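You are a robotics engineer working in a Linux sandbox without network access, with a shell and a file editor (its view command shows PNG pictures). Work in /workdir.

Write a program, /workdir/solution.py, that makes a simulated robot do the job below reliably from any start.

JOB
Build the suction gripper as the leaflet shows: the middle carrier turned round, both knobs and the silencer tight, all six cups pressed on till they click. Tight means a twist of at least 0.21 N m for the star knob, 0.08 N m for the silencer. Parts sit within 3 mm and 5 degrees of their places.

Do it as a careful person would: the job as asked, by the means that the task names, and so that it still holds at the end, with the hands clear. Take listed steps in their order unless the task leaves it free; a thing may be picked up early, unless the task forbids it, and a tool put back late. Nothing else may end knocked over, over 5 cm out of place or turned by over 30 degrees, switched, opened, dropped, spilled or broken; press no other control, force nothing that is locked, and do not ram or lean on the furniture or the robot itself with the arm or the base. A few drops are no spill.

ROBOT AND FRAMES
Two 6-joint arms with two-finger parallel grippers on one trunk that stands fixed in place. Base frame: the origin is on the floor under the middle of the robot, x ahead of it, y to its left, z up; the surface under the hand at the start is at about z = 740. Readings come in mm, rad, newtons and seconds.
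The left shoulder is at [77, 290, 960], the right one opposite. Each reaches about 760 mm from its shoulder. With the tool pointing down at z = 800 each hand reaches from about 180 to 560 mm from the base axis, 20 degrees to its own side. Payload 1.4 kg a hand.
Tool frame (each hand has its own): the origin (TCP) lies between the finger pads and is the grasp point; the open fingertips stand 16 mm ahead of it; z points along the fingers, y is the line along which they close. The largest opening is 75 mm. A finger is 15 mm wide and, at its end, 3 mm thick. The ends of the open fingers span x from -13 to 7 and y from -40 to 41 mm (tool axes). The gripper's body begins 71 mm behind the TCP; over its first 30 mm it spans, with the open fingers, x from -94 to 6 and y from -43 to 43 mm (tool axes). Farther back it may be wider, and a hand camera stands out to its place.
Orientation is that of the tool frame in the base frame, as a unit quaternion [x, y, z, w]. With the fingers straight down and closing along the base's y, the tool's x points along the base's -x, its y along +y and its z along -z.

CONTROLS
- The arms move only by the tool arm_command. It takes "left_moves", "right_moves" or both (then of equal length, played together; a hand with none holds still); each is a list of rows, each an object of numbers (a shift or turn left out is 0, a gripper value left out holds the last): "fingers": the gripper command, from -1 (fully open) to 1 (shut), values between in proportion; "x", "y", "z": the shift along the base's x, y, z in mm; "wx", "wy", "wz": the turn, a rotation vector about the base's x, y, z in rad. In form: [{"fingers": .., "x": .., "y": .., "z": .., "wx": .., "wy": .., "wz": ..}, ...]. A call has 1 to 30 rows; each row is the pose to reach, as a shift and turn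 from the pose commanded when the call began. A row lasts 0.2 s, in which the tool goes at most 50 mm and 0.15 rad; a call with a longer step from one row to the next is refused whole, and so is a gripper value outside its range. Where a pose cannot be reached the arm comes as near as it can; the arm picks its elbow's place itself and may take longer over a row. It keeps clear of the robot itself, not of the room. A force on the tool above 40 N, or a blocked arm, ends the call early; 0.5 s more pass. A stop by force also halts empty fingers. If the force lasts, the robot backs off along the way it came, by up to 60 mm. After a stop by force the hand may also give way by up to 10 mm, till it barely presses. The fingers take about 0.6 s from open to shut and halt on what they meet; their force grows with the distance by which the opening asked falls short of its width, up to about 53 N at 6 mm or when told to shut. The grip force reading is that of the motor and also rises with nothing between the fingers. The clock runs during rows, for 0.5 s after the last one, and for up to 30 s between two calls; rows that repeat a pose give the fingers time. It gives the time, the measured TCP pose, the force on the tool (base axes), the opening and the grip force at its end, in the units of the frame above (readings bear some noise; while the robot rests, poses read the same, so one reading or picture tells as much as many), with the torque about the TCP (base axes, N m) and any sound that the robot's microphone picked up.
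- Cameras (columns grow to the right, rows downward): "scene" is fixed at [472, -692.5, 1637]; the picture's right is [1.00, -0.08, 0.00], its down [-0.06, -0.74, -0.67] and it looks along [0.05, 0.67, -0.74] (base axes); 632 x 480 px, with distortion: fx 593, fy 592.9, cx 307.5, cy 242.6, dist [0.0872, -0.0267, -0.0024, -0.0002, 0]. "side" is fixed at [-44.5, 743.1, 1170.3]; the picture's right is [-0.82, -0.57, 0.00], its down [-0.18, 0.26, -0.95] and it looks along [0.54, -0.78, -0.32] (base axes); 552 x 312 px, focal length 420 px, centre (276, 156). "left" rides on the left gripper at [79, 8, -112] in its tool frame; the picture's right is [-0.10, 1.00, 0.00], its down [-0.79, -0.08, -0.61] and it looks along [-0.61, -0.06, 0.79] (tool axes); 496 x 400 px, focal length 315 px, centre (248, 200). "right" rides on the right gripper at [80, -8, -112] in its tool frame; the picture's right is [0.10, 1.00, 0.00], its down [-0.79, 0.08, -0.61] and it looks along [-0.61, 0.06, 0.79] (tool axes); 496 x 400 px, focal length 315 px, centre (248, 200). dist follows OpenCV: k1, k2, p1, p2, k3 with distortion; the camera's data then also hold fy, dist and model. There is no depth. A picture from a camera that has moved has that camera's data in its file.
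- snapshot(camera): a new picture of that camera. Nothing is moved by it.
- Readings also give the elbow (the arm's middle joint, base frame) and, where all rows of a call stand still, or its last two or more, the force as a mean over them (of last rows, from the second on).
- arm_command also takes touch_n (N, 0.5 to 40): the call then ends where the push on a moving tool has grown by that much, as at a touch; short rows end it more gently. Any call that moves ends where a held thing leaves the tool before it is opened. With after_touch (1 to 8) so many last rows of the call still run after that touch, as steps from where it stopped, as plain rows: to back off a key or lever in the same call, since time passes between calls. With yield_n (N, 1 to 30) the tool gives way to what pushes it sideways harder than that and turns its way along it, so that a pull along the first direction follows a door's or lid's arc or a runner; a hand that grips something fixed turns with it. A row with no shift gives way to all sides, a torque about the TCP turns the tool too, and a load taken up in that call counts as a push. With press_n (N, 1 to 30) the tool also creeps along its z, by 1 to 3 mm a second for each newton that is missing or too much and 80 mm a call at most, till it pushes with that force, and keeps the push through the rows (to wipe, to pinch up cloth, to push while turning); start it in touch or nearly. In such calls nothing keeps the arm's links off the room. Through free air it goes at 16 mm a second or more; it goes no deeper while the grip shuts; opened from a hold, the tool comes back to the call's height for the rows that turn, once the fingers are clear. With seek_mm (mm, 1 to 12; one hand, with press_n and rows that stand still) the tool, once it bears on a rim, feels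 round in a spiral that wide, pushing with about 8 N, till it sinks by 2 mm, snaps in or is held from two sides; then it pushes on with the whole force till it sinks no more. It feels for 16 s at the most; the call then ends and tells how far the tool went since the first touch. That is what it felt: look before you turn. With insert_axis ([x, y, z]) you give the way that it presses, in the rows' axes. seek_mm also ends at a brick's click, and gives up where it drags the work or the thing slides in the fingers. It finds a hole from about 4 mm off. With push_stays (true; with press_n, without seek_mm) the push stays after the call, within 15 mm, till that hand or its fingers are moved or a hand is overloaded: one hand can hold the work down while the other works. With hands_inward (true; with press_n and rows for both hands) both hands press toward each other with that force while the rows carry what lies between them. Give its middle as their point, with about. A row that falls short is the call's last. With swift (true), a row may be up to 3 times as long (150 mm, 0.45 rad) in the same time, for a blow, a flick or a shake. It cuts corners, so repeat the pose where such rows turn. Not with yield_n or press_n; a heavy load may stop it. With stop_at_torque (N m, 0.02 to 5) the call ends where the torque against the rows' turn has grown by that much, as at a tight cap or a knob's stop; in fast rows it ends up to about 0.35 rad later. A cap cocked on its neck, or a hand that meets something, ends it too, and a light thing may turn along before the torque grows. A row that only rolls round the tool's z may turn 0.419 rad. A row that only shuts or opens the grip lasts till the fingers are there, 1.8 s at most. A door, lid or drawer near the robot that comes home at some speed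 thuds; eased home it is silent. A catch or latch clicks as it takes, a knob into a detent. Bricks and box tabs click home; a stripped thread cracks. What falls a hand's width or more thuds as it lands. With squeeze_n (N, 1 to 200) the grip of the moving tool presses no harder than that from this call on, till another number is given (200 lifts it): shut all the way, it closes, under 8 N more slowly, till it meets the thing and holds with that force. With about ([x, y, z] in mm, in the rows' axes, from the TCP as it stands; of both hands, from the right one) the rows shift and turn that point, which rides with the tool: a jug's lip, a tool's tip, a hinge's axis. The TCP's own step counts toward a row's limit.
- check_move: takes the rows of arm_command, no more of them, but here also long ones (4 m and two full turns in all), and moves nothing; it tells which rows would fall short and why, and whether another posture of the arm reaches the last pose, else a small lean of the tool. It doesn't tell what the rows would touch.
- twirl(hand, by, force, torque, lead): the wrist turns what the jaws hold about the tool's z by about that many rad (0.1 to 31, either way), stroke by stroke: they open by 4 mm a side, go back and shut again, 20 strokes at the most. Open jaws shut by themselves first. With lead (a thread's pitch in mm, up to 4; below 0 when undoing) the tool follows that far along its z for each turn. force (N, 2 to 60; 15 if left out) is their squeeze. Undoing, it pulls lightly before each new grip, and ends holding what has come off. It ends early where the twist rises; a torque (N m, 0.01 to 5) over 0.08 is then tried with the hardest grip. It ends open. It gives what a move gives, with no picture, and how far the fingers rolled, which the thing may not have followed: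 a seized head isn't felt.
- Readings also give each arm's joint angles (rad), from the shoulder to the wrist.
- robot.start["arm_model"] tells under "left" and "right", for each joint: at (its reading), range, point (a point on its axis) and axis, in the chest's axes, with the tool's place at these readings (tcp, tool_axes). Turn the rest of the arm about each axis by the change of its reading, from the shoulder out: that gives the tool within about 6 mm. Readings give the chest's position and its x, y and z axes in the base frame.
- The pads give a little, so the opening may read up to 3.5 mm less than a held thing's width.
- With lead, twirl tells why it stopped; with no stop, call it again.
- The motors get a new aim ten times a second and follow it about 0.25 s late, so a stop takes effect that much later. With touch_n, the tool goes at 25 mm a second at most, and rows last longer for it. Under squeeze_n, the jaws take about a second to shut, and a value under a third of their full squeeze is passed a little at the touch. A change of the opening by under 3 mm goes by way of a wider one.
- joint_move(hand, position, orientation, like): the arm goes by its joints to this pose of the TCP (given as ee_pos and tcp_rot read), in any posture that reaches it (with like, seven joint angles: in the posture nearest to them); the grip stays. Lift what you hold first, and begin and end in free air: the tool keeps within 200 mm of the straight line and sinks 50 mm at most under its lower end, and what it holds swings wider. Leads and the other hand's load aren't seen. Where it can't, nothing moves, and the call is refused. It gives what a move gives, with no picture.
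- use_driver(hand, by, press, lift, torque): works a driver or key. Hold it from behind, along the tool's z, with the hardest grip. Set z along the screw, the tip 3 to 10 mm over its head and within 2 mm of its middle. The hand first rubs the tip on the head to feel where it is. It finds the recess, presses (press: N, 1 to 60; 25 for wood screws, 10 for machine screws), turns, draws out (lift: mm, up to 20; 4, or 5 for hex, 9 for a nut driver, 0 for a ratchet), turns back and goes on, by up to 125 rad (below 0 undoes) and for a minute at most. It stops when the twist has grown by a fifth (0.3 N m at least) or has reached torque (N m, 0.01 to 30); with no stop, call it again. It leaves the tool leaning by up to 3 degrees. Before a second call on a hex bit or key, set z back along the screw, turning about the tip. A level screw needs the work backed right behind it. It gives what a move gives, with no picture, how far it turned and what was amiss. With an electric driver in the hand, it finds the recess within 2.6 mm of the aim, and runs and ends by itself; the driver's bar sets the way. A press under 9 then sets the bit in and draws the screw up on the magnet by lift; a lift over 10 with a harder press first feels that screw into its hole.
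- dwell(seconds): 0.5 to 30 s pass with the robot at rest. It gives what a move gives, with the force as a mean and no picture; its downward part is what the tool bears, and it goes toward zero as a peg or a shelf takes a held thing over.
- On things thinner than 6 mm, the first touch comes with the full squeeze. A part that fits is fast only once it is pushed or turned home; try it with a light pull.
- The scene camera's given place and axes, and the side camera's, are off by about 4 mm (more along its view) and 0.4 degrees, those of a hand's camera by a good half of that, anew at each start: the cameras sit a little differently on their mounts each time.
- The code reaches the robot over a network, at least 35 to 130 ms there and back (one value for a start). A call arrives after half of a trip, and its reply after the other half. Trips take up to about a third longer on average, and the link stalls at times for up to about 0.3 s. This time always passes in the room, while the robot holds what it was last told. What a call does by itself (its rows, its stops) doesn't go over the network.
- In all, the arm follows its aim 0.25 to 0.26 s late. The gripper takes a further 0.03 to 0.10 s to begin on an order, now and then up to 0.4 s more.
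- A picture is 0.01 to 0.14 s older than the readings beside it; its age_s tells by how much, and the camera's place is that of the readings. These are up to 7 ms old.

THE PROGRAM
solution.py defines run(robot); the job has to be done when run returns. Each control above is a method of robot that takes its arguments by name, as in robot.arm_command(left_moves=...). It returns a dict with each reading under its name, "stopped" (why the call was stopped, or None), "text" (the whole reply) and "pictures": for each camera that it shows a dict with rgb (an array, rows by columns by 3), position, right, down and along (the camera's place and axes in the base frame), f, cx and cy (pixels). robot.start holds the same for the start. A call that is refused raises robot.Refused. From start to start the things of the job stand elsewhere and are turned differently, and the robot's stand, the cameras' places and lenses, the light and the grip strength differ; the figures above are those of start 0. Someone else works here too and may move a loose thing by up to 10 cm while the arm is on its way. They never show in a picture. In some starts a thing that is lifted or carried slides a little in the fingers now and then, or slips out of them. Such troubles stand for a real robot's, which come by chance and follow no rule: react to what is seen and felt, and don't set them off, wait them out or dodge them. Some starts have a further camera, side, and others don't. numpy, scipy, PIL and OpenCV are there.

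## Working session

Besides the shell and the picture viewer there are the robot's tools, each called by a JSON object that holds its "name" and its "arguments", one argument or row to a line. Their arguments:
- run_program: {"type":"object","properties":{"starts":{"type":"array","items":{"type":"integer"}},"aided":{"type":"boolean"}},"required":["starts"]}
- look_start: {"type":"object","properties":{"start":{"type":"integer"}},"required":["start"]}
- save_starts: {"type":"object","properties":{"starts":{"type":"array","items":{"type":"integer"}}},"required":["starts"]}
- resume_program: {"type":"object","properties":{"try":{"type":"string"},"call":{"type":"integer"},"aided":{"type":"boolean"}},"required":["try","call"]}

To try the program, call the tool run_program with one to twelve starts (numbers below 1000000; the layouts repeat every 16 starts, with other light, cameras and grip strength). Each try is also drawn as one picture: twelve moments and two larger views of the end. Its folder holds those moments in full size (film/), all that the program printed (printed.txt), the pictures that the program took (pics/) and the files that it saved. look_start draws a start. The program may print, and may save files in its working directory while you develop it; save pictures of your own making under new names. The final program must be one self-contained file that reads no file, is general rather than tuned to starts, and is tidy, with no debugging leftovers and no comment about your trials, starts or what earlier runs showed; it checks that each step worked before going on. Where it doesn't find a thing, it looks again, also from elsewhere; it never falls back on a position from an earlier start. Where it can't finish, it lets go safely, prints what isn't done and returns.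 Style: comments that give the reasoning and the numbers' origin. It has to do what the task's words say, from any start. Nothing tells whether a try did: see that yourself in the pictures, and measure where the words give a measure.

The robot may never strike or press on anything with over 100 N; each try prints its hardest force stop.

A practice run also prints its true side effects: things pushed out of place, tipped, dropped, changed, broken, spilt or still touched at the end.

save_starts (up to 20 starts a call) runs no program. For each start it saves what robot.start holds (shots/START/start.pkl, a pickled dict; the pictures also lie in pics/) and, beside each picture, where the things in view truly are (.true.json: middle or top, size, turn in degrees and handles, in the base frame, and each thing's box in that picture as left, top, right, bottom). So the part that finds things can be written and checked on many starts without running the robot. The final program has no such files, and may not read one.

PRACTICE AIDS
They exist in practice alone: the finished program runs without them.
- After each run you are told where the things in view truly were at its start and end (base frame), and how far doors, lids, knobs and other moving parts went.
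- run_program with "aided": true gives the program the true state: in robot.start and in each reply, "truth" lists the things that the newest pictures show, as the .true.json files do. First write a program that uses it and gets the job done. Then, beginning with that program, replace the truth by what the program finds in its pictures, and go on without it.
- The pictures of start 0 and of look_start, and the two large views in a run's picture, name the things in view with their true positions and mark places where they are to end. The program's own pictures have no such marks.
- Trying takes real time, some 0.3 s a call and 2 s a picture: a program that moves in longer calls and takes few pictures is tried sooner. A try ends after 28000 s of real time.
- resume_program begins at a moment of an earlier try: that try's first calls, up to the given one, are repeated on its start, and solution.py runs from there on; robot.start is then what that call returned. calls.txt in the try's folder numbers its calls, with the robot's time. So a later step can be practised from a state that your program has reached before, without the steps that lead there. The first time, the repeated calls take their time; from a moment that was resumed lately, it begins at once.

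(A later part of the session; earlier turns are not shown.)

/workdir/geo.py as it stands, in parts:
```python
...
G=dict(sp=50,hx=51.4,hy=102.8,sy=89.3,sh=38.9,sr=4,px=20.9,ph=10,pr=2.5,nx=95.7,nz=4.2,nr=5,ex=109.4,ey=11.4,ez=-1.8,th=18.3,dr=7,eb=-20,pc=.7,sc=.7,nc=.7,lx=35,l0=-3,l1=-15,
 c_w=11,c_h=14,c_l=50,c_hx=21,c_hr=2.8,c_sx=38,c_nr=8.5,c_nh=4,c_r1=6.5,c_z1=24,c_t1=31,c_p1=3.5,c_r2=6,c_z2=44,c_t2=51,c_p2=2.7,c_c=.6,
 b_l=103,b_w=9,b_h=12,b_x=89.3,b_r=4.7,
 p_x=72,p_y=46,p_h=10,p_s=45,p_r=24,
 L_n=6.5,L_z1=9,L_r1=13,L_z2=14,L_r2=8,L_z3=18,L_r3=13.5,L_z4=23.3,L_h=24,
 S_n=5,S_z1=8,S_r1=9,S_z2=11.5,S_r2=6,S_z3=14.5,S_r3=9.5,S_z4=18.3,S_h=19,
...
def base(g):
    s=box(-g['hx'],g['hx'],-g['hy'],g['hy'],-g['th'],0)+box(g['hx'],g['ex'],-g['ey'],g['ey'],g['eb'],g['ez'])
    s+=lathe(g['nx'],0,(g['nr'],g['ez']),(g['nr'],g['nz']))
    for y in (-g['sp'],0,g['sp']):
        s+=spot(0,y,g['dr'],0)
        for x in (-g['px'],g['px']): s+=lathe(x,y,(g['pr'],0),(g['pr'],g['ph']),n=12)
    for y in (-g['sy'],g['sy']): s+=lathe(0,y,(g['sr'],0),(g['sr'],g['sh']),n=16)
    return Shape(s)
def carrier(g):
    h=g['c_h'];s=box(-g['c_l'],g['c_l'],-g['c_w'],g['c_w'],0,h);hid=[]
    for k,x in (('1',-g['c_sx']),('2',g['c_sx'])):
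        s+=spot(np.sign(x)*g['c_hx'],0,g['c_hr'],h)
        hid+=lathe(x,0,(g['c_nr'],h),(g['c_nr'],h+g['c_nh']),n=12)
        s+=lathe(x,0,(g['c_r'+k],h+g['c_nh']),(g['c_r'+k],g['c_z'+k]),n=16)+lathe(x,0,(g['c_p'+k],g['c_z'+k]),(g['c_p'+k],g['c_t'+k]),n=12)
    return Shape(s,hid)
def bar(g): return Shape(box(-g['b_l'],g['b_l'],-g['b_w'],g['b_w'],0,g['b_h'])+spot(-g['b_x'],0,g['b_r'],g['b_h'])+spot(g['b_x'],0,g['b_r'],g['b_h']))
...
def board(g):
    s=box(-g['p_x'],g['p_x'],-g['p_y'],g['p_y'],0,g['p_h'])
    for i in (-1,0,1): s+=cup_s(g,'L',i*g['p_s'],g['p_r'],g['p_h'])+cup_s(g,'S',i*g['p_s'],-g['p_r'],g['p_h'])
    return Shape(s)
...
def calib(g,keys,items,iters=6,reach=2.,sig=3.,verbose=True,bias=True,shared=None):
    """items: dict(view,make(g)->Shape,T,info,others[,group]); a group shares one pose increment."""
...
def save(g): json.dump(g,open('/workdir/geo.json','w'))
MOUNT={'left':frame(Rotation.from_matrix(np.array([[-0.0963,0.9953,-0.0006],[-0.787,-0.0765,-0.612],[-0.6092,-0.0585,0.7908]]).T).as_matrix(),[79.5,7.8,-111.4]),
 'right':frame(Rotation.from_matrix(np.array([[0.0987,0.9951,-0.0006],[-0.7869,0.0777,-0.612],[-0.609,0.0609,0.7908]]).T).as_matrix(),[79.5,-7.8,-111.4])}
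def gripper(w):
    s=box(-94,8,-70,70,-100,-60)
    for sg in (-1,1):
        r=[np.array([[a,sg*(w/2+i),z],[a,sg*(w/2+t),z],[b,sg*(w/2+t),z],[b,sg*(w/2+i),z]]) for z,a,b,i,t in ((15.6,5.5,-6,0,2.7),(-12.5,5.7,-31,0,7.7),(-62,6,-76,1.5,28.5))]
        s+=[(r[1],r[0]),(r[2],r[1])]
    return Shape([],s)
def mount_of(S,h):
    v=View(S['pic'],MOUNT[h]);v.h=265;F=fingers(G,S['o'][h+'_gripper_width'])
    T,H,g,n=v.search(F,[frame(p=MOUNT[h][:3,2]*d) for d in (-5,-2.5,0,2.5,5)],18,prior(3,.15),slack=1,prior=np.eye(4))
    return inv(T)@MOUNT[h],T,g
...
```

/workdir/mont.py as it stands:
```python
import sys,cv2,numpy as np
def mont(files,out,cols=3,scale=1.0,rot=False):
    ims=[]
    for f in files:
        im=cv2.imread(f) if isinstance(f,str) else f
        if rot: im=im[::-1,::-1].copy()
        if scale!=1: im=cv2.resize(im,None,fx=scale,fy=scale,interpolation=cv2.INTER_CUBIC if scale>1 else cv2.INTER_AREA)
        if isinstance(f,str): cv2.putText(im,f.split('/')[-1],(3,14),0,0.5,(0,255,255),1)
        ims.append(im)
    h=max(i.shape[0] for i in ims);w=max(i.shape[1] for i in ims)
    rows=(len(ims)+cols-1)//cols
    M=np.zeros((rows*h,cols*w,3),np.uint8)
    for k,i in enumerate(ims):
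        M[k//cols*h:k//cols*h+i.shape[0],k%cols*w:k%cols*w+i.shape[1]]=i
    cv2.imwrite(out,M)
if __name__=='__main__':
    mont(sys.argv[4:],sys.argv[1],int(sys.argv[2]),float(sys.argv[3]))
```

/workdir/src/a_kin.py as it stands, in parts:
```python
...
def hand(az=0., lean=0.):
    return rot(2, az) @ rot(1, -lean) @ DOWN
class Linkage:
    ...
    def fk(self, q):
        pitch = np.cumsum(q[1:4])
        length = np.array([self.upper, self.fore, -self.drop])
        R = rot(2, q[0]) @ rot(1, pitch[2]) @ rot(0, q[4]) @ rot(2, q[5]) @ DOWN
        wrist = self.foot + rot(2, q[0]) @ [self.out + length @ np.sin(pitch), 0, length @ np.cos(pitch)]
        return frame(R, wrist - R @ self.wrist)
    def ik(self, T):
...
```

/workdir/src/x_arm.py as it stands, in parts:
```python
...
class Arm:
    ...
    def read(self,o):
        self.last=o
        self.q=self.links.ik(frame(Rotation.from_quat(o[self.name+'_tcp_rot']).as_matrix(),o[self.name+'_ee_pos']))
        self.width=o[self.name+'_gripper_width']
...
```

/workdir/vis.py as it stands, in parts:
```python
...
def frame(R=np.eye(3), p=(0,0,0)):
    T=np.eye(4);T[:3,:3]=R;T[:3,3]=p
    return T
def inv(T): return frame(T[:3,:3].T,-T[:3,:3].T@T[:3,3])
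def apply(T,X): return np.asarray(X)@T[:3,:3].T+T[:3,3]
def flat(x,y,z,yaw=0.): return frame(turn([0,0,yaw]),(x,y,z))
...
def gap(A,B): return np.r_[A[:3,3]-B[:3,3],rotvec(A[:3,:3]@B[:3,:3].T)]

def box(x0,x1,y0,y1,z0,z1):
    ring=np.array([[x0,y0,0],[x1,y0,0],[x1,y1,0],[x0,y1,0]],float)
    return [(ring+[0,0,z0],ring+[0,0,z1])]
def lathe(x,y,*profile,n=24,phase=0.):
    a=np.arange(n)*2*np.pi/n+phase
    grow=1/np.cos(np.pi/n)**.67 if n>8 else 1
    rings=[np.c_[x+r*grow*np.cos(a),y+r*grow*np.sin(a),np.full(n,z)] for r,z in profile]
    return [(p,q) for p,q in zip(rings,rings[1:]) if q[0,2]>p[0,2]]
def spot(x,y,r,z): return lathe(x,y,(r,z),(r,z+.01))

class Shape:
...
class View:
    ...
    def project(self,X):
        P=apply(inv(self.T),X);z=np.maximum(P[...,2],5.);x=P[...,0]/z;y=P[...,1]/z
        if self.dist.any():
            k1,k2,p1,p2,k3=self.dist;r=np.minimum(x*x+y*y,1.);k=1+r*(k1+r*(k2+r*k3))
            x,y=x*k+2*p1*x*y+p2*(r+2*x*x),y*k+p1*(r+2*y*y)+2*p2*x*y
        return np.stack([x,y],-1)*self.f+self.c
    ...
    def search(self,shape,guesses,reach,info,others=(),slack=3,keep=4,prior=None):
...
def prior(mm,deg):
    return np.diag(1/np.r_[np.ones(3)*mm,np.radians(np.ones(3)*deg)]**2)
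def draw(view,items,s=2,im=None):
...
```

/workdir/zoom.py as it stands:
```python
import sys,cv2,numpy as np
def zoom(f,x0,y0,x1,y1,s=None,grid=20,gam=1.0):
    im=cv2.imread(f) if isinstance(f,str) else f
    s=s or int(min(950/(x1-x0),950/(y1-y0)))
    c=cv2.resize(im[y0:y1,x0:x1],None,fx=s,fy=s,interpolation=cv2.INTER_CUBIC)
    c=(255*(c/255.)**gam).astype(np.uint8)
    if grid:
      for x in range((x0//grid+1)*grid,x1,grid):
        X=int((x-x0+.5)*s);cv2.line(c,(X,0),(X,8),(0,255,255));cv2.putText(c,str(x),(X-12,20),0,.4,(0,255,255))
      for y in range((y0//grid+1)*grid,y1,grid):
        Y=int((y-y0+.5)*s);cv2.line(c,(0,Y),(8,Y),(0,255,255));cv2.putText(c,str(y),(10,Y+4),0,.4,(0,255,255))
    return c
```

View /workdir/v/a.png

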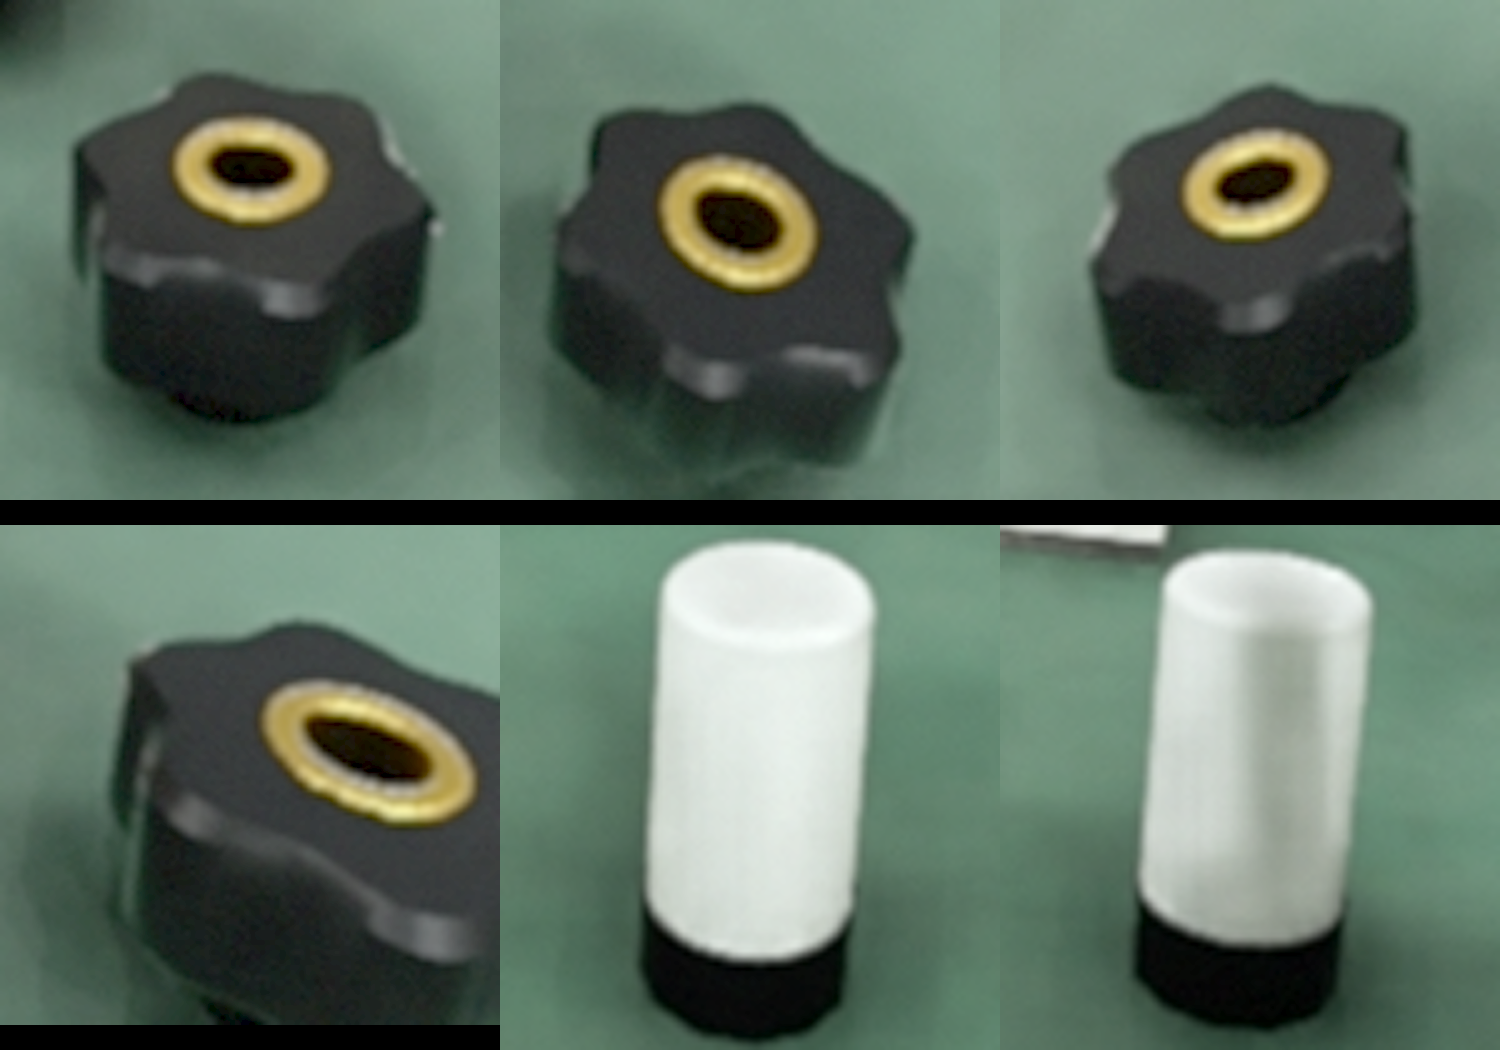

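```bash
cd /workdir; cat >> geo.py <<'E'
for k,v in dict(k_m=15.5,k_v=13.8,k_t=21.5,k_e=22.3,s_t=43.5,s_u=10).items(): G.setdefault(k,v)
def knob(g):
    (lo,hi),=lathe(0,0,(1,g['k_z']),(1,g['k_t']));r=np.tile([17,g['k_m'],g['k_v'],g['k_m']],6);s=np.c_[r,r,r*0+1]
    return Shape(lathe(0,0,(g['k_hr'],0),(g['k_hr'],g['k_z']))+[(lo*s,hi*s)]+spot(0,0,g['k_b'],g['k_e'])+spot(0,0,g['k_o'],g['k_e']+.01))
def silencer(g): return Shape(lathe(0,0,(g['s_b'],0),(g['s_b'],g['s_z']),(g['s_r'],g['s_z']),(g['s_r'],g['s_h'])))
E
cat > a3.py <<'E'
from geo import *
exec(open('src/a_kin.py').read())
import pickle
from zoom import zoom
from mont import mont
np.set_printoptions(precision=1,suppress=True,linewidth=200,floatmode='fixed')
L=pickle.load(open('runs/005_start0/log.pkl','rb'));s=pickle.load(open('shots/0/start.pkl','rb'));K=Linkage(s,'right')
M=mount_of([l for l in L if l.get('tag')=='mount' and l['cam']=='right'][0],'right')[0]
z=np.array([.0,-.02,-.02,-.017,0,0]);z=np.array([0,0.002,-.021,-.037,0,0]);c=np.array([-8,0,0])
items=[];GR=gripper(75);G.update(k_z=8)
for l in [l for l in L if l['kind']=='snap' and l['tag']=='small']:
    T=K.fk(l['q']+z);T[:3,3]+=c;v=View(l['pic'],T@M)
    for t in l['truth']:
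        if t['name'] not in('star knob','silencer'): continue
        mk=knob if t['name']=='star knob' else silencer;p=np.array(t['middle']);g=flat(p[0],p[1],740,np.radians(t.get('turn_deg',t.get('turn',0))+90))
        uv=v.project(p)
        if not(40<uv[0]<456 and 20<uv[1]<170):continue
        F,H,good,n=v.search(mk(G),[g@flat(0,0,0,a) for a in np.radians([0,15,30,45])],40,prior(8,.5)+np.diag([0,0,0,0,0,0.])*0-np.diag([0,0,0,0,0,1/np.radians(.5)**2-10]),[(GR,T,1.)],slack=2)
        print(t['name'],gap(F,g)*[1,1,1,57,57,57],round(good,2),n)
        items.append(dict(view=v,make=mk,T=F,info=np.diag(1/np.array([20,20,20,.006,.006,.3])**2),others=[(GR,T,1.)]))
print(l['truth'][0])
calib(G,['k_m','k_v','k_t','k_z','k_hr','k_b','k_o'],[i for i in items if i['make'] is knob],iters=12,sig=1.5)
G.update(s_b=11.5)
calib(G,['s_r','s_z','s_b'],[i for i in items if i['make'] is silencer],iters=12,sig=1.5)
ims=[]
for i in items:
    im=draw(i['view'],[(i['make'](G),i['T'],i['others'])],4);u,w=(i['view'].project(apply(i['T'],[0,0,15]))*4).astype(int);ims.append(np.pad(im,((240,240),(240,240),(0,0)))[w+40:w+440,u+40:u+440][::-1,::-1])
    print(i['T'][:3,3])
mont(ims,'v/a.png',5);save(G)
E
python3 a3.py
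```

```text
Traceback (most recent call last):
  File "/workdir/a3.py", line 15, in <module>
    mk=knob if t['name']=='star knob' else silencer;p=np.array(t['middle']);g=flat(p[0],p[1],740,np.radians(t.get('turn_deg',t.get('turn',0))+90))
                                                               ~^^^^^^^^^^
KeyError: 'middle'
```

View /workdir/v/a.png

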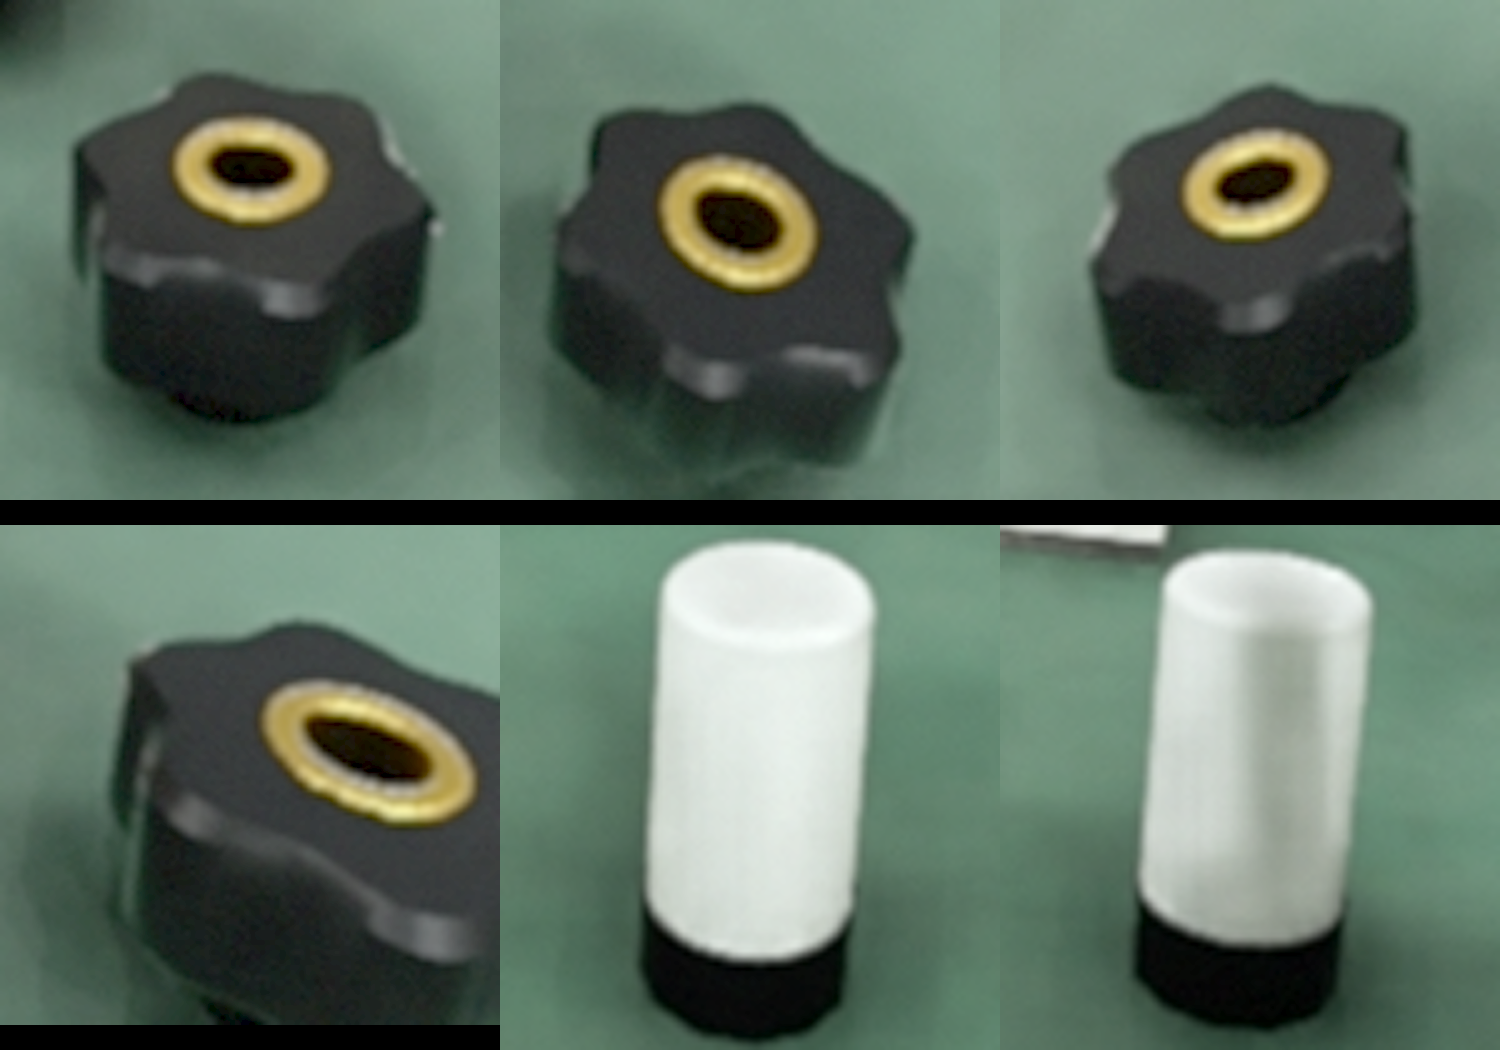

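```bash
cd /workdir; python3 -c "
import pickle
L=pickle.load(open('runs/005_start0/log.pkl','rb'));print([l for l in L if l.get('tag')=='small' and l['kind']=='snap'][0]['truth'])"
```

```text
[{'name': 'cup carrier', 'centre': [486.0, 157.0, 766.0], 'size': [100.0, 22.0, 51.0], 'yaw': 10.0, 'tilt': 0, 'foot_top_z': [740.0, 791.0]}, {'name': 'cup carrier', 'centre': [448.0, 229.0, 766.0], 'size': [100.0, 22.0, 51.0], 'yaw': -22.0, 'tilt': 0, 'foot_top_z': [740.0, 791.0]}, {'name': 'cup carrier', 'centre': [408.0, 332.0, 766.0], 'size': [100.0, 22.0, 51.0], 'yaw': 17.0, 'tilt': 0, 'foot_top_z': [740.0, 791.0]}, {'name': 'clamp bar', 'centre': [540.0, 316.0, 746.0], 'size': [206.0, 18.0, 12.0], 'yaw': -83.0, 'tilt': 0, 'foot_top_z': [740.0, 752.0]}, {'name': 'large suction cup', 'centre': [442.0, -176.0, 762.0], 'size': [27.0, 27.0, 24.0], 'yaw': -92.0, 'tilt': 0, 'foot_top_z': [750.0, 774.0]}, {'name': 'small suction cup', 'centre': [394.0, -174.0, 759.0], 'size': [19.0, 19.0, 19.0], 'yaw': -92.0, 'tilt': 0, 'foot_top_z': [750.0, 769.0]}, {'name': 'large suction cup', 'centre': [440.0, -221.0, 762.0], 'size': [27.0, 27.0, 24.0], 'yaw': -92.0, 'tilt': 0, 'foot_top_z': [750.0, 774.0]}, {'name': 'small suction cup', 'centre': [392.0, -219.0, 759.0], 'size': [19.0, 19.0, 19.0], 'yaw': -92.0, 'tilt': 0, 'foot_top_z': [750.0, 769.0]}, {'name': 'large suction cup', 'centre': [439.0, -266.0, 762.0], 'size': [27.0, 27.0, 24.0], 'yaw': -92.0, 'tilt': 0, 'foot_top_z': [750.0, 774.0]}, {'name': 'small suction cup', 'centre': [391.0, -264.0, 759.0], 'size': [19.0, 19.0, 19.0], 'yaw': -92.0, 'tilt': 0, 'foot_top_z': [750.0, 769.0]}, {'name': 'star knob', 'centre': [539.0, -184.0, 751.0], 'size': [29.0, 34.0, 22.0], 'yaw': -99.0, 'tilt': 0, 'foot_top_z': [740.0, 762.0]}, {'name': 'star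 knob', 'centre': [568.0, -117.0, 751.0], 'size': [29.0, 34.0, 22.0], 'yaw': -106.0, 'tilt': 0, 'foot_top_z': [740.0, 762.0]}, {'name': 'silencer', 'centre': [671.0, -294.0, 762.0], 'size': [23.0, 23.0, 45.0], 'yaw': -81.0, 'tilt': 0, 'foot_top_z': [740.0, 785.0]}, {'name': 'peg board', 'centre': [416.0, -220.0, 748.0], 'size': [144.0, 92.0, 16.0], 'yaw': -92.0, 'tilt': 0, 'foot_top_z': [740.0, 756.0]}, {'name': 'gripper leaflet', 'centre': [817.0, -8.0, 873.0], 'size': [420.0, 193.0, 265.0], 'yaw': -72.0, 'tilt': 0, 'foot_top_z': [740.0, 1005.0]}]
```

```bash
cd /workdir; sed -i "s/t\['middle'\]/t['centre']/; s/t.get('turn_deg',t.get('turn',0))/t['yaw']/" a3.py; python3 a3.py
```

```text
star knob [14.5  2.1 -2.1 -0.1 -0.3  0.9] 0.61 117
star knob [11.5 -0.7 -0.0 -0.1 -0.2  1.9] 0.57 133
star knob [10.4  1.8  0.5 -0.2  0.0  0.2] 0.54 151
star knob [12.9  2.4 -1.0  0.0  0.0  1.7] 0.59 159
star knob [13.4  3.9  0.4 -0.2 -0.3 -0.4] 0.52 137
silencer [11.4 -1.0 -0.1 -0.5 -1.3 -1.2] 0.96 202
silencer [11.8 -0.4  0.3 -0.6 -0.8 30.9] 0.87 176
silencer [ 9.8  1.2  0.5 -0.5 -0.7 29.7] 0.88 129
{'name': 'cup carrier', 'centre': [486.0, 157.0, 766.0], 'size': [100.0, 22.0, 51.0], 'yaw': 10.0, 'tilt': 0, 'foot_top_z': [740.0, 791.0]}
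mad 0.202 bias -0.849 k_m=15.48(0.07) k_v=13.96(0.08) k_t=21.42(0.07) k_z=8.57(0.10) k_hr=9.42(0.10) k_b=6.27(0.07) k_o=4.26(0.06)
mad 0.145 bias 0.115 s_r=11.22(0.07) s_z=9.85(0.12) s_b=11.25(0.07)
[ 578.4 -116.6  741.8]
[ 548.3 -182.6  742.7]
[ 575.6 -114.9  743.3]
[ 549.3 -183.2  741.6]
[ 577.9 -113.5  742.7]
[ 682.6 -295.0  739.7]
[ 683.1 -294.3  740.1]
[ 681.3 -292.9  740.2]
```

View /workdir/v/a.png

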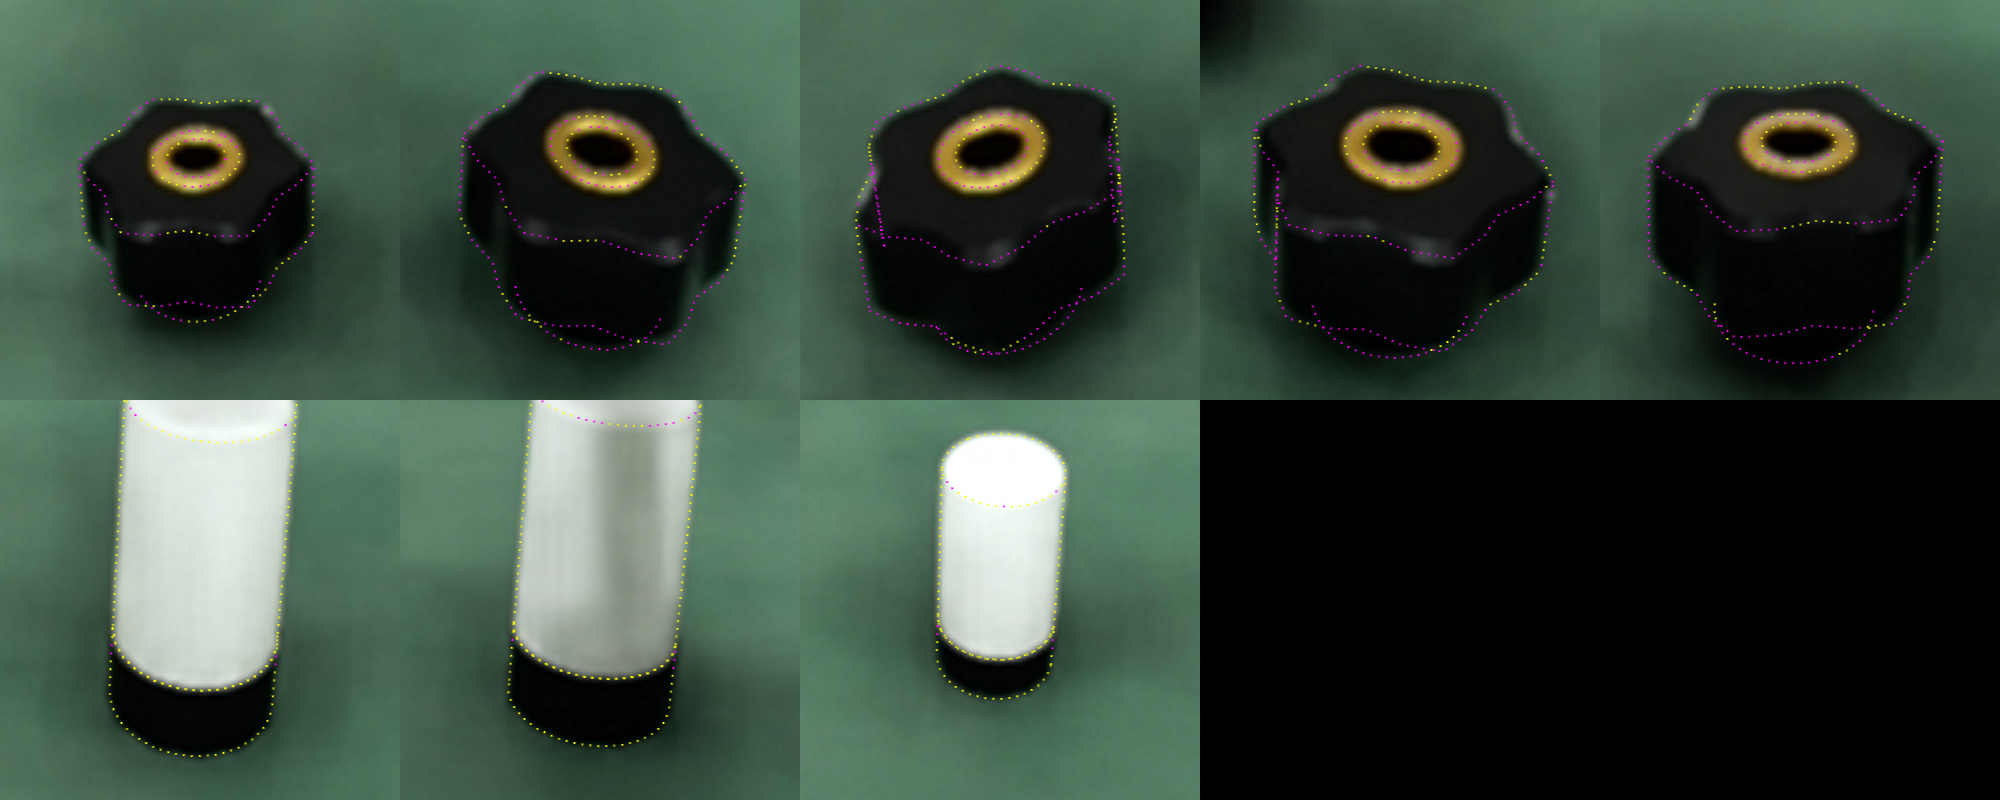

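```bash
cd /workdir; sed -i "s/iters=12,sig=1.5)/iters=12,sig=1.5,bias=False)/; s/z=np.array(\[.0,-.02.*/z=np.array([0,0.002,-.021,-.037,0,0]);c=np.array([-19,0,0])/" a3.py; sed -i 's/^items=\[\];GR=gripper(75);G.update(k_z=8)/items=[];GR=gripper(75);G.update(k_z=8,k_b=6.8,k_o=3.7)/' a3.py; python3 a3.py | tail -10; cat > a4.py <<'E'
from geo import *
exec(open('src/a_kin.py').read())
import pickle
from mont import mont
np.set_printoptions(precision=1,suppress=True,linewidth=200,floatmode='fixed')
L=pickle.load(open('runs/005_start0/log.pkl','rb'));s=pickle.load(open('shots/0/start.pkl','rb'));K=Linkage(s,'right');KL=Linkage(s,'left')
M=mount_of([l for l in L if l.get('tag')=='mount' and l['cam']=='right'][0],'right')[0]
def hull(w):
    s=box(-88,2,-43,43,-85,-71)
    for sg in (-1,1):
        r=[np.array([[a,sg*(w/2+i),z],[a,sg*(w/2+t),z],[b,sg*(w/2+t),z],[b,sg*(w/2+i),z]]) for z,a,b,i,t in ((15.6,5.5,-6,0,2.7),(-12.5,5.7,-31,0,7.7),(-52,6,-67,0,24),(-68,6,-90,0,24))]
        s+=[(r[1],r[0]),(r[2],r[1]),(r[3],r[2])]
    C=MOUNT['left'];s+=[tuple(apply(C,x) for x in box(-11,11,-11,11,-22,0)[0])]
    s+=lathe(-44,0,(29,-190),(29,-85))
    return Shape(s)
ims=[]
for l in [l for l in L if l['kind']=='snap' and l['tag'].startswith('shape')]:
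    T=K.fk(l['q']+[0,0.002,-.021,-.037,0,0]);T[:3,3]+=[-19,0,0];v=View(l['pic'],T@M)
    U=KL.fk(l['other']+[0,.02,-.035,.135,-.025,0]);U[:3,3]+=[24,-3,-2];w=75 if int(l['tag'][5:])%90 else 22.5
    S=hull(w);F,H,g,n=v.search(S,[U],25,prior(10,1),[(gripper(75),T,1.)],slack=2);print(gap(F,U)*[1,1,1,57,57,57],g)
    v.rgb=(255*(v.rgb/255.)**.5).astype(np.uint8)
    ims.append(draw(v,[(S,F,[])],3)[::-1,::-1][270:900,540:1110])
mont(ims,'v/b.png',3)
E
python3 a4.py
```

```text
[ 540.7 -184.0  739.8]
[ 571.1 -115.2  738.6]
[ 539.6 -184.7  740.2]
[ 567.6 -115.4  740.7]
[ 540.6 -181.9  739.5]
[ 540.7 -182.0  741.4]
[ 569.8 -113.2  741.0]
[ 671.6 -295.0  739.5]
[ 671.9 -294.3  740.1]
[ 670.4 -292.9  739.9]
[-3.7  7.1 -1.5 -1.4 -1.7  1.1] 0.29473684210526313
[-5.5 24.5 -8.0  1.1 -3.4  3.7] 0.45080500894454384
[-4.6  9.5 -4.5  1.7 -1.2 -0.9] 0.409288824383164
[-4.3 -9.1 -4.9 -4.4 -1.6 -0.2] 0.44473007712082263
[-7.2 13.0 -8.4  0.6 -0.9  0.3] 0.3991825613079019
[-6.7 13.0 -8.7  1.1 -1.0  0.0] 0.39858156028368796
```

View /workdir/v/b.png

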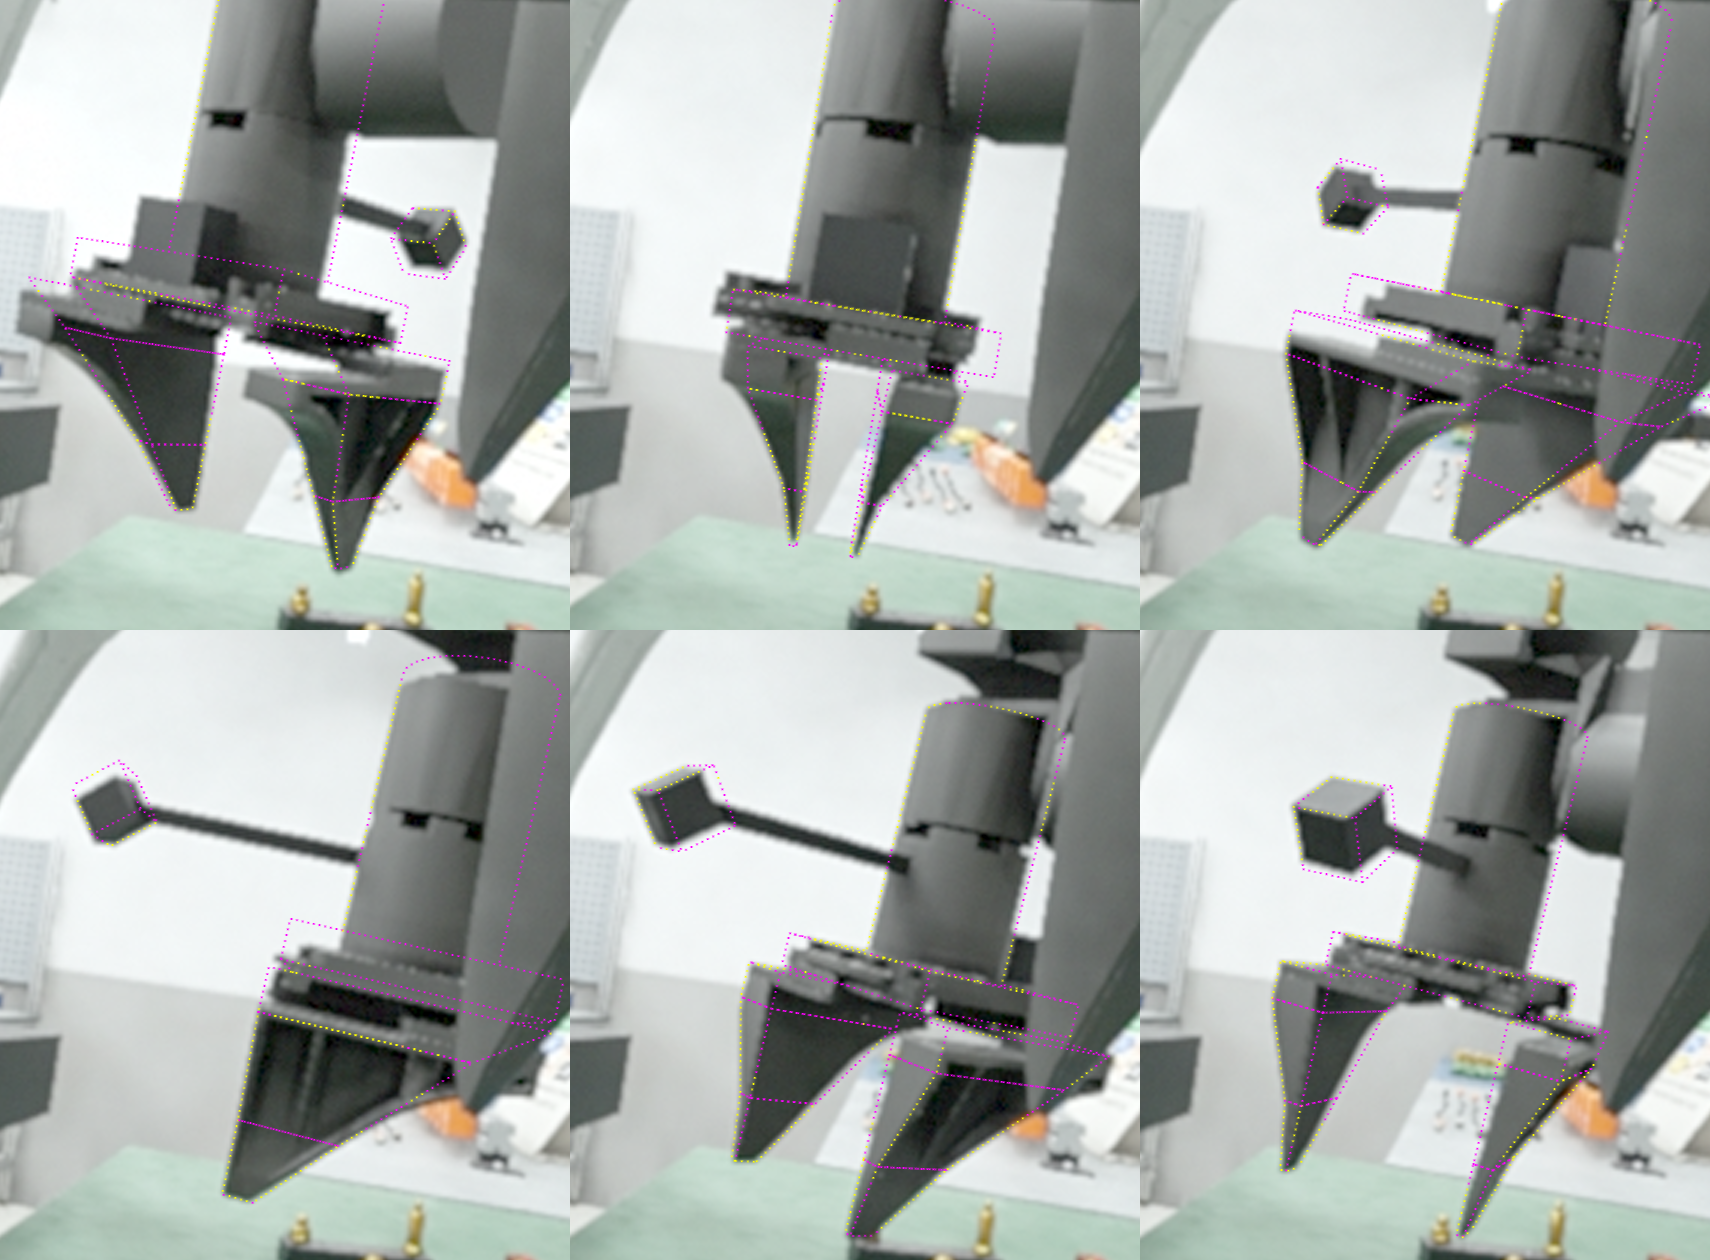

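```bash
cd /workdir; python3 -c "
import json;g=json.load(open('geo.json'));print({k:round(v,2) for k,v in g.items() if k[:2] in('k_','s_')})"; cat > p1.py <<'E'
from geo import *
exec(open('src/a_kin.py').read())
import pickle,json,glob
rad=np.radians
def hull(w):
    s=box(-94,6,-43,43,-100,-66)+[tuple(apply(MOUNT['left'],x) for x in box(-11,11,-11,11,-22,0)[0])]
    for sg in (-1,1):
        r=[np.array([[a,sg*(w/2),z],[a,sg*(w/2+t),z],[b,sg*(w/2+t),z],[b,sg*(w/2),z]]) for z,a,b,t in ((15.6,5.5,-6,2.7),(-12.5,5.7,-31,7.7),(-40,6,-56,17),(-52,6,-90,24),(-66,6,-90,24))]
        s+=list(zip(r[1:],r))
    P=[]
    for lo,hi in s:
        n=lambda a,b:np.linspace(0,1,int(np.linalg.norm(a-b)/5)+2)[:,None,None]
        for quad in [(lo[i],lo[i-1],hi[i],hi[i-1]) for i in range(4)]+[lo[[0,1,3,2]],hi[[0,1,3,2]]]:
            a,b,c,d=quad;u=n(a,b);v=n(a,c).reshape(1,-1,1);P.append(((a*u+b*(1-u))*v+(c*u+d*(1-u))*(1-v)).reshape(-1,3))
    return np.vstack(P)
def clear(P,obs):
    m=30
    for S,T in obs:
        X=apply(inv(T),P)
        for pl,b in zip(S.planes,S.ball):
            Y=X[np.linalg.norm(X-b[:3],axis=1)<b[3]+m]
            if len(Y): m=min(m,(Y@pl[:,:3].T-pl[:,3]).max(1).min())
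    return m
B=Shape(base(G).solids+box(-55,55,-55,55,-64,-52)+box(70,90,-36,0,-20,-3))
SH={'cup carrier':carrier(G),'clamp bar':bar(G),'star knob':knob(G),'silencer':silencer(G),'peg board':board(G)}
HU={w:hull(w) for w in (19,26,30,34,40)}
for st in range(16):
    s=pickle.load(open(f'shots/{st}/start.pkl','rb'));K={h:Linkage(s,h) for h in('left','right')}
    th={}
    for f in glob.glob(f'shots/{st}/pics/*true.json'):
        j=json.load(open(f))
        for t in (j if isinstance(j,list) else j['things']): th[t['name'],tuple(t['centre'])]=t
    things=[(t['name'],flat(*t['centre'][:2],740,rad(t['yaw']))) for t in th.values() if t['name'] in SH]
    out=[]
    for name,T in things:
        if name=='peg board': continue
        obs=[(B,flat(502,28,804))]+[(SH[n],U) for n,U in things if U is not T and not(name=='clamp bar' and n=='cup carrier')]
        h='left' if name in('cup carrier','clamp bar') else 'right';k=K[h];ok=[]
        azs,w,z={'cup carrier':([0],30,18.5),'clamp bar':([0,180],26,18.5),'star knob':(range(0,360,15),40,22),'silencer':(range(0,360,15),34,42)}[name]
        best=(-99,)
        for az in azs:
            for ln in range(0,46,5):
                U=T@frame(hand(rad(az),rad(ln)),[0,0,z]);q=k.ik(U)
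                if q[2]<.35 or (q<k.limits[:,0]+.1).any() or (q>k.limits[:,1]-.1).any(): continue
                c=clear(apply(U,HU[w]),obs)
                if c>3: ok.append(ln)
                best=max(best,(round(c),ln))
        r=np.hypot(*(T[:2,3]-k.foot[:2]))
        out.append(f"{name.split()[-1][:4]}({T[0,3]:.0f},{T[1,3]:.0f},{np.degrees(np.arctan2(T[1,0],T[0,0])):.0f}) r{r:.0f} "+(f"{min(ok)}-{max(ok)}" if ok else 'NONE')+f" c{best[0]}")
    print(st,' | '.join(out),[ (t['centre'][:2],t['yaw']) for t in th.values() if 'leaf' in t['name']])
E
time python3 p1.py
```

```text
{'k_hr': 9.59, 'k_z': 8.43, 'k_h': 22, 'k_r': 17, 'k_i': 14, 'k_b': 6.91, 'k_o': 3.84, 's_r': 11.17, 's_z': 9.94, 's_h': 45, 's_b': 11.22, 'k_m': 15.43, 'k_v': 13.83, 'k_t': 21.14, 'k_e': 22.3, 's_t': 43.5, 's_u': 10}
0 carr(486,157,10) r450 NONE c-6 | carr(448,229,-22) r395 0-45 c30 | carr(408,332,17) r350 0-45 c30 | bar(540,316,-83) r480 0-45 c30 | knob(539,-184,-99) r493 0-45 c30 | knob(568,-117,-106) r540 0-45 c26 | sile(671,-294,-81) r611 35-45 c30 []
1 carr(465,194,-30) r419 20-45 c27 | carr(487,280,-8) r427 0-45 c23 | carr(416,335,-9) r358 0-45 c14 | bar(609,301,-76) r549 NONE c-99 | knob(581,-54,-127) r576 NONE c-1 | knob(654,-146,-41) r614 35-45 c30 | sile(613,-218,-93) r559 20-45 c30 []
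2 carr(369,161,-4) r339 0-45 c30 | carr(377,264,23) r319 0-45 c30 | carr(462,339,9) r404 0-45 c30 | bar(568,270,-98) r509 0-35 c30 | knob(620,-96,-121) r596 30-45 c22 | knob(696,-215,-51) r641 40-45 c30 | sile(700,-292,-113) r640 40-45 c30 []
3 carr(488,165,-2) r449 NONE c-1 | carr(416,227,24) r363 0-45 c25 | carr(418,349,-8) r361 0-45 c30 | bar(610,219,-93) r556 NONE c-99 | knob(505,-141,-98) r473 0-45 c30 | knob(573,-243,-106) r516 0-45 c30 | sile(470,-334,-83) r411 0-45 c30 []
4 carr(442,168,25) r404 40-45 c4 | carr(392,249,24) r336 0-45 c30 | carr(457,374,18) r404 0-45 c30 | bar(573,310,-67) r513 0-45 c30 | knob(600,-73,-69) r586 25-45 c11 | knob(673,-217,-80) r618 35-45 c17 | sile(617,-196,-58) r566 25-45 c30 []
5 carr(508,205,7) r458 0-45 c30 | carr(482,289,2) r422 0-45 c23 | carr(462,362,-24) r407 0-45 c30 | bar(633,197,-91) r582 NONE c-99 | knob(606,-86,-92) r587 25-45 c12 | knob(610,-155,-77) r569 25-45 c30 | sile(471,-297,-81) r411 0-45 c30 []
6 carr(429,187,35) r386 0-45 c17 | carr(413,264,-6) r355 0-45 c30 | carr(514,383,7) r462 0-45 c30 | bar(586,222,-88) r532 0-45 c30 | knob(612,-65,-104) r600 30-45 c9 | knob(532,-179,-56) r487 0-45 c30 | sile(553,-311,-74) r493 0-45 c30 []
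7 carr(432,151,-16) r401 35-45 c10 | carr(364,233,-16) r311 0-45 c30 | carr(521,292,21) r461 0-45 c30 | bar(614,232,-87) r558 NONE c-99 | knob(689,-150,-91) r647 40-45 c20 | knob(635,-153,-104) r594 30-45 c29 | sile(615,-323,-60) r555 20-45 c30 []
8 carr(499,187,2) r453 0-45 c16 | carr(490,248,-9) r433 0-45 c26 | carr(384,337,34) r326 0-45 c30 | bar(580,228,-88) r525 0-45 c30 | knob(658,-50,-88) r648 45-45 c21 | knob(529,-176,-42) r485 0-45 c30 | sile(628,-299,-52) r568 25-45 c30 []
9 carr(359,170,-35) r326 0-45 c30 | carr(419,284,-1) r359 0-45 c30 | carr(521,210,26) r470 0-35 c30 | bar(666,213,-78) r612 NONE c-99 | knob(583,-87,-75) r565 25-30 c7 | knob(586,-219,-57) r532 0-45 c30 | sile(611,-164,-125) r568 25-45 c30 []
10 carr(377,110,-3) r370 5-45 c30 | carr(377,242,35) r322 0-45 c30 | carr(490,335,6) r432 0-45 c30 | bar(643,167,-76) r598 NONE c-99 | knob(581,-74,-62) r568 25-30 c7 | knob(526,-132,-86) r495 0-45 c30 | sile(641,-270,-99) r582 25-45 c30 []
11 carr(441,198,-21) r394 0-45 c22 | carr(484,263,2) r426 0-45 c30 | carr(394,352,35) r338 0-45 c30 | bar(595,237,-108) r539 NONE c-9 | knob(561,-131,-65) r529 0-45 c30 | knob(590,-207,-62) r538 0-45 c30 | sile(541,-343,-108) r483 0-45 c30 []
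12 carr(372,85,15) r379 5-45 c30 | carr(515,249,-31) r458 0-45 c30 | carr(409,351,21) r353 0-45 c30 | bar(619,300,-90) r559 NONE c-99 | knob(548,-168,-80) r506 0-45 c30 | knob(632,-82,-104) r612 35-45 c21 | sile(640,-255,-75) r582 25-45 c30 []
13 carr(468,225,-10) r415 0-45 c18 | carr(440,285,-13) r380 0-45 c19 | carr(424,369,11) r371 0-45 c30 | bar(606,174,-57) r560 25-45 c30 | knob(610,-39,-121) r609 NONE c2 | knob(630,-183,-58) r582 25-45 c30 | sile(603,-276,-90) r544 15-45 c30 []
14 carr(447,166,38) r409 NONE c2 | carr(510,275,28) r451 0-45 c30 | carr(442,375,24) r389 0-45 c30 | bar(603,265,-90) r544 NONE c-99 | knob(568,-137,-86) r533 0-45 c30 | knob(639,-184,-75) r590 30-45 c30 | sile(646,-285,-72) r586 25-45 c30 []
15 carr(508,160,-2) r469 NONE c-4 | carr(415,237,-41) r360 0-45 c30 | carr(414,331,-14) r355 0-45 c30 | bar(533,305,-108) r473 0-45 c30 | knob(544,-101,-70) r523 0-45 c17 | knob(581,-236,-99) r525 0-45 c30 | sile(482,-320,-88) r422 0-45 c30 []
real	1m28.238s
user	1m22.327s
sys	0m0.212s
```

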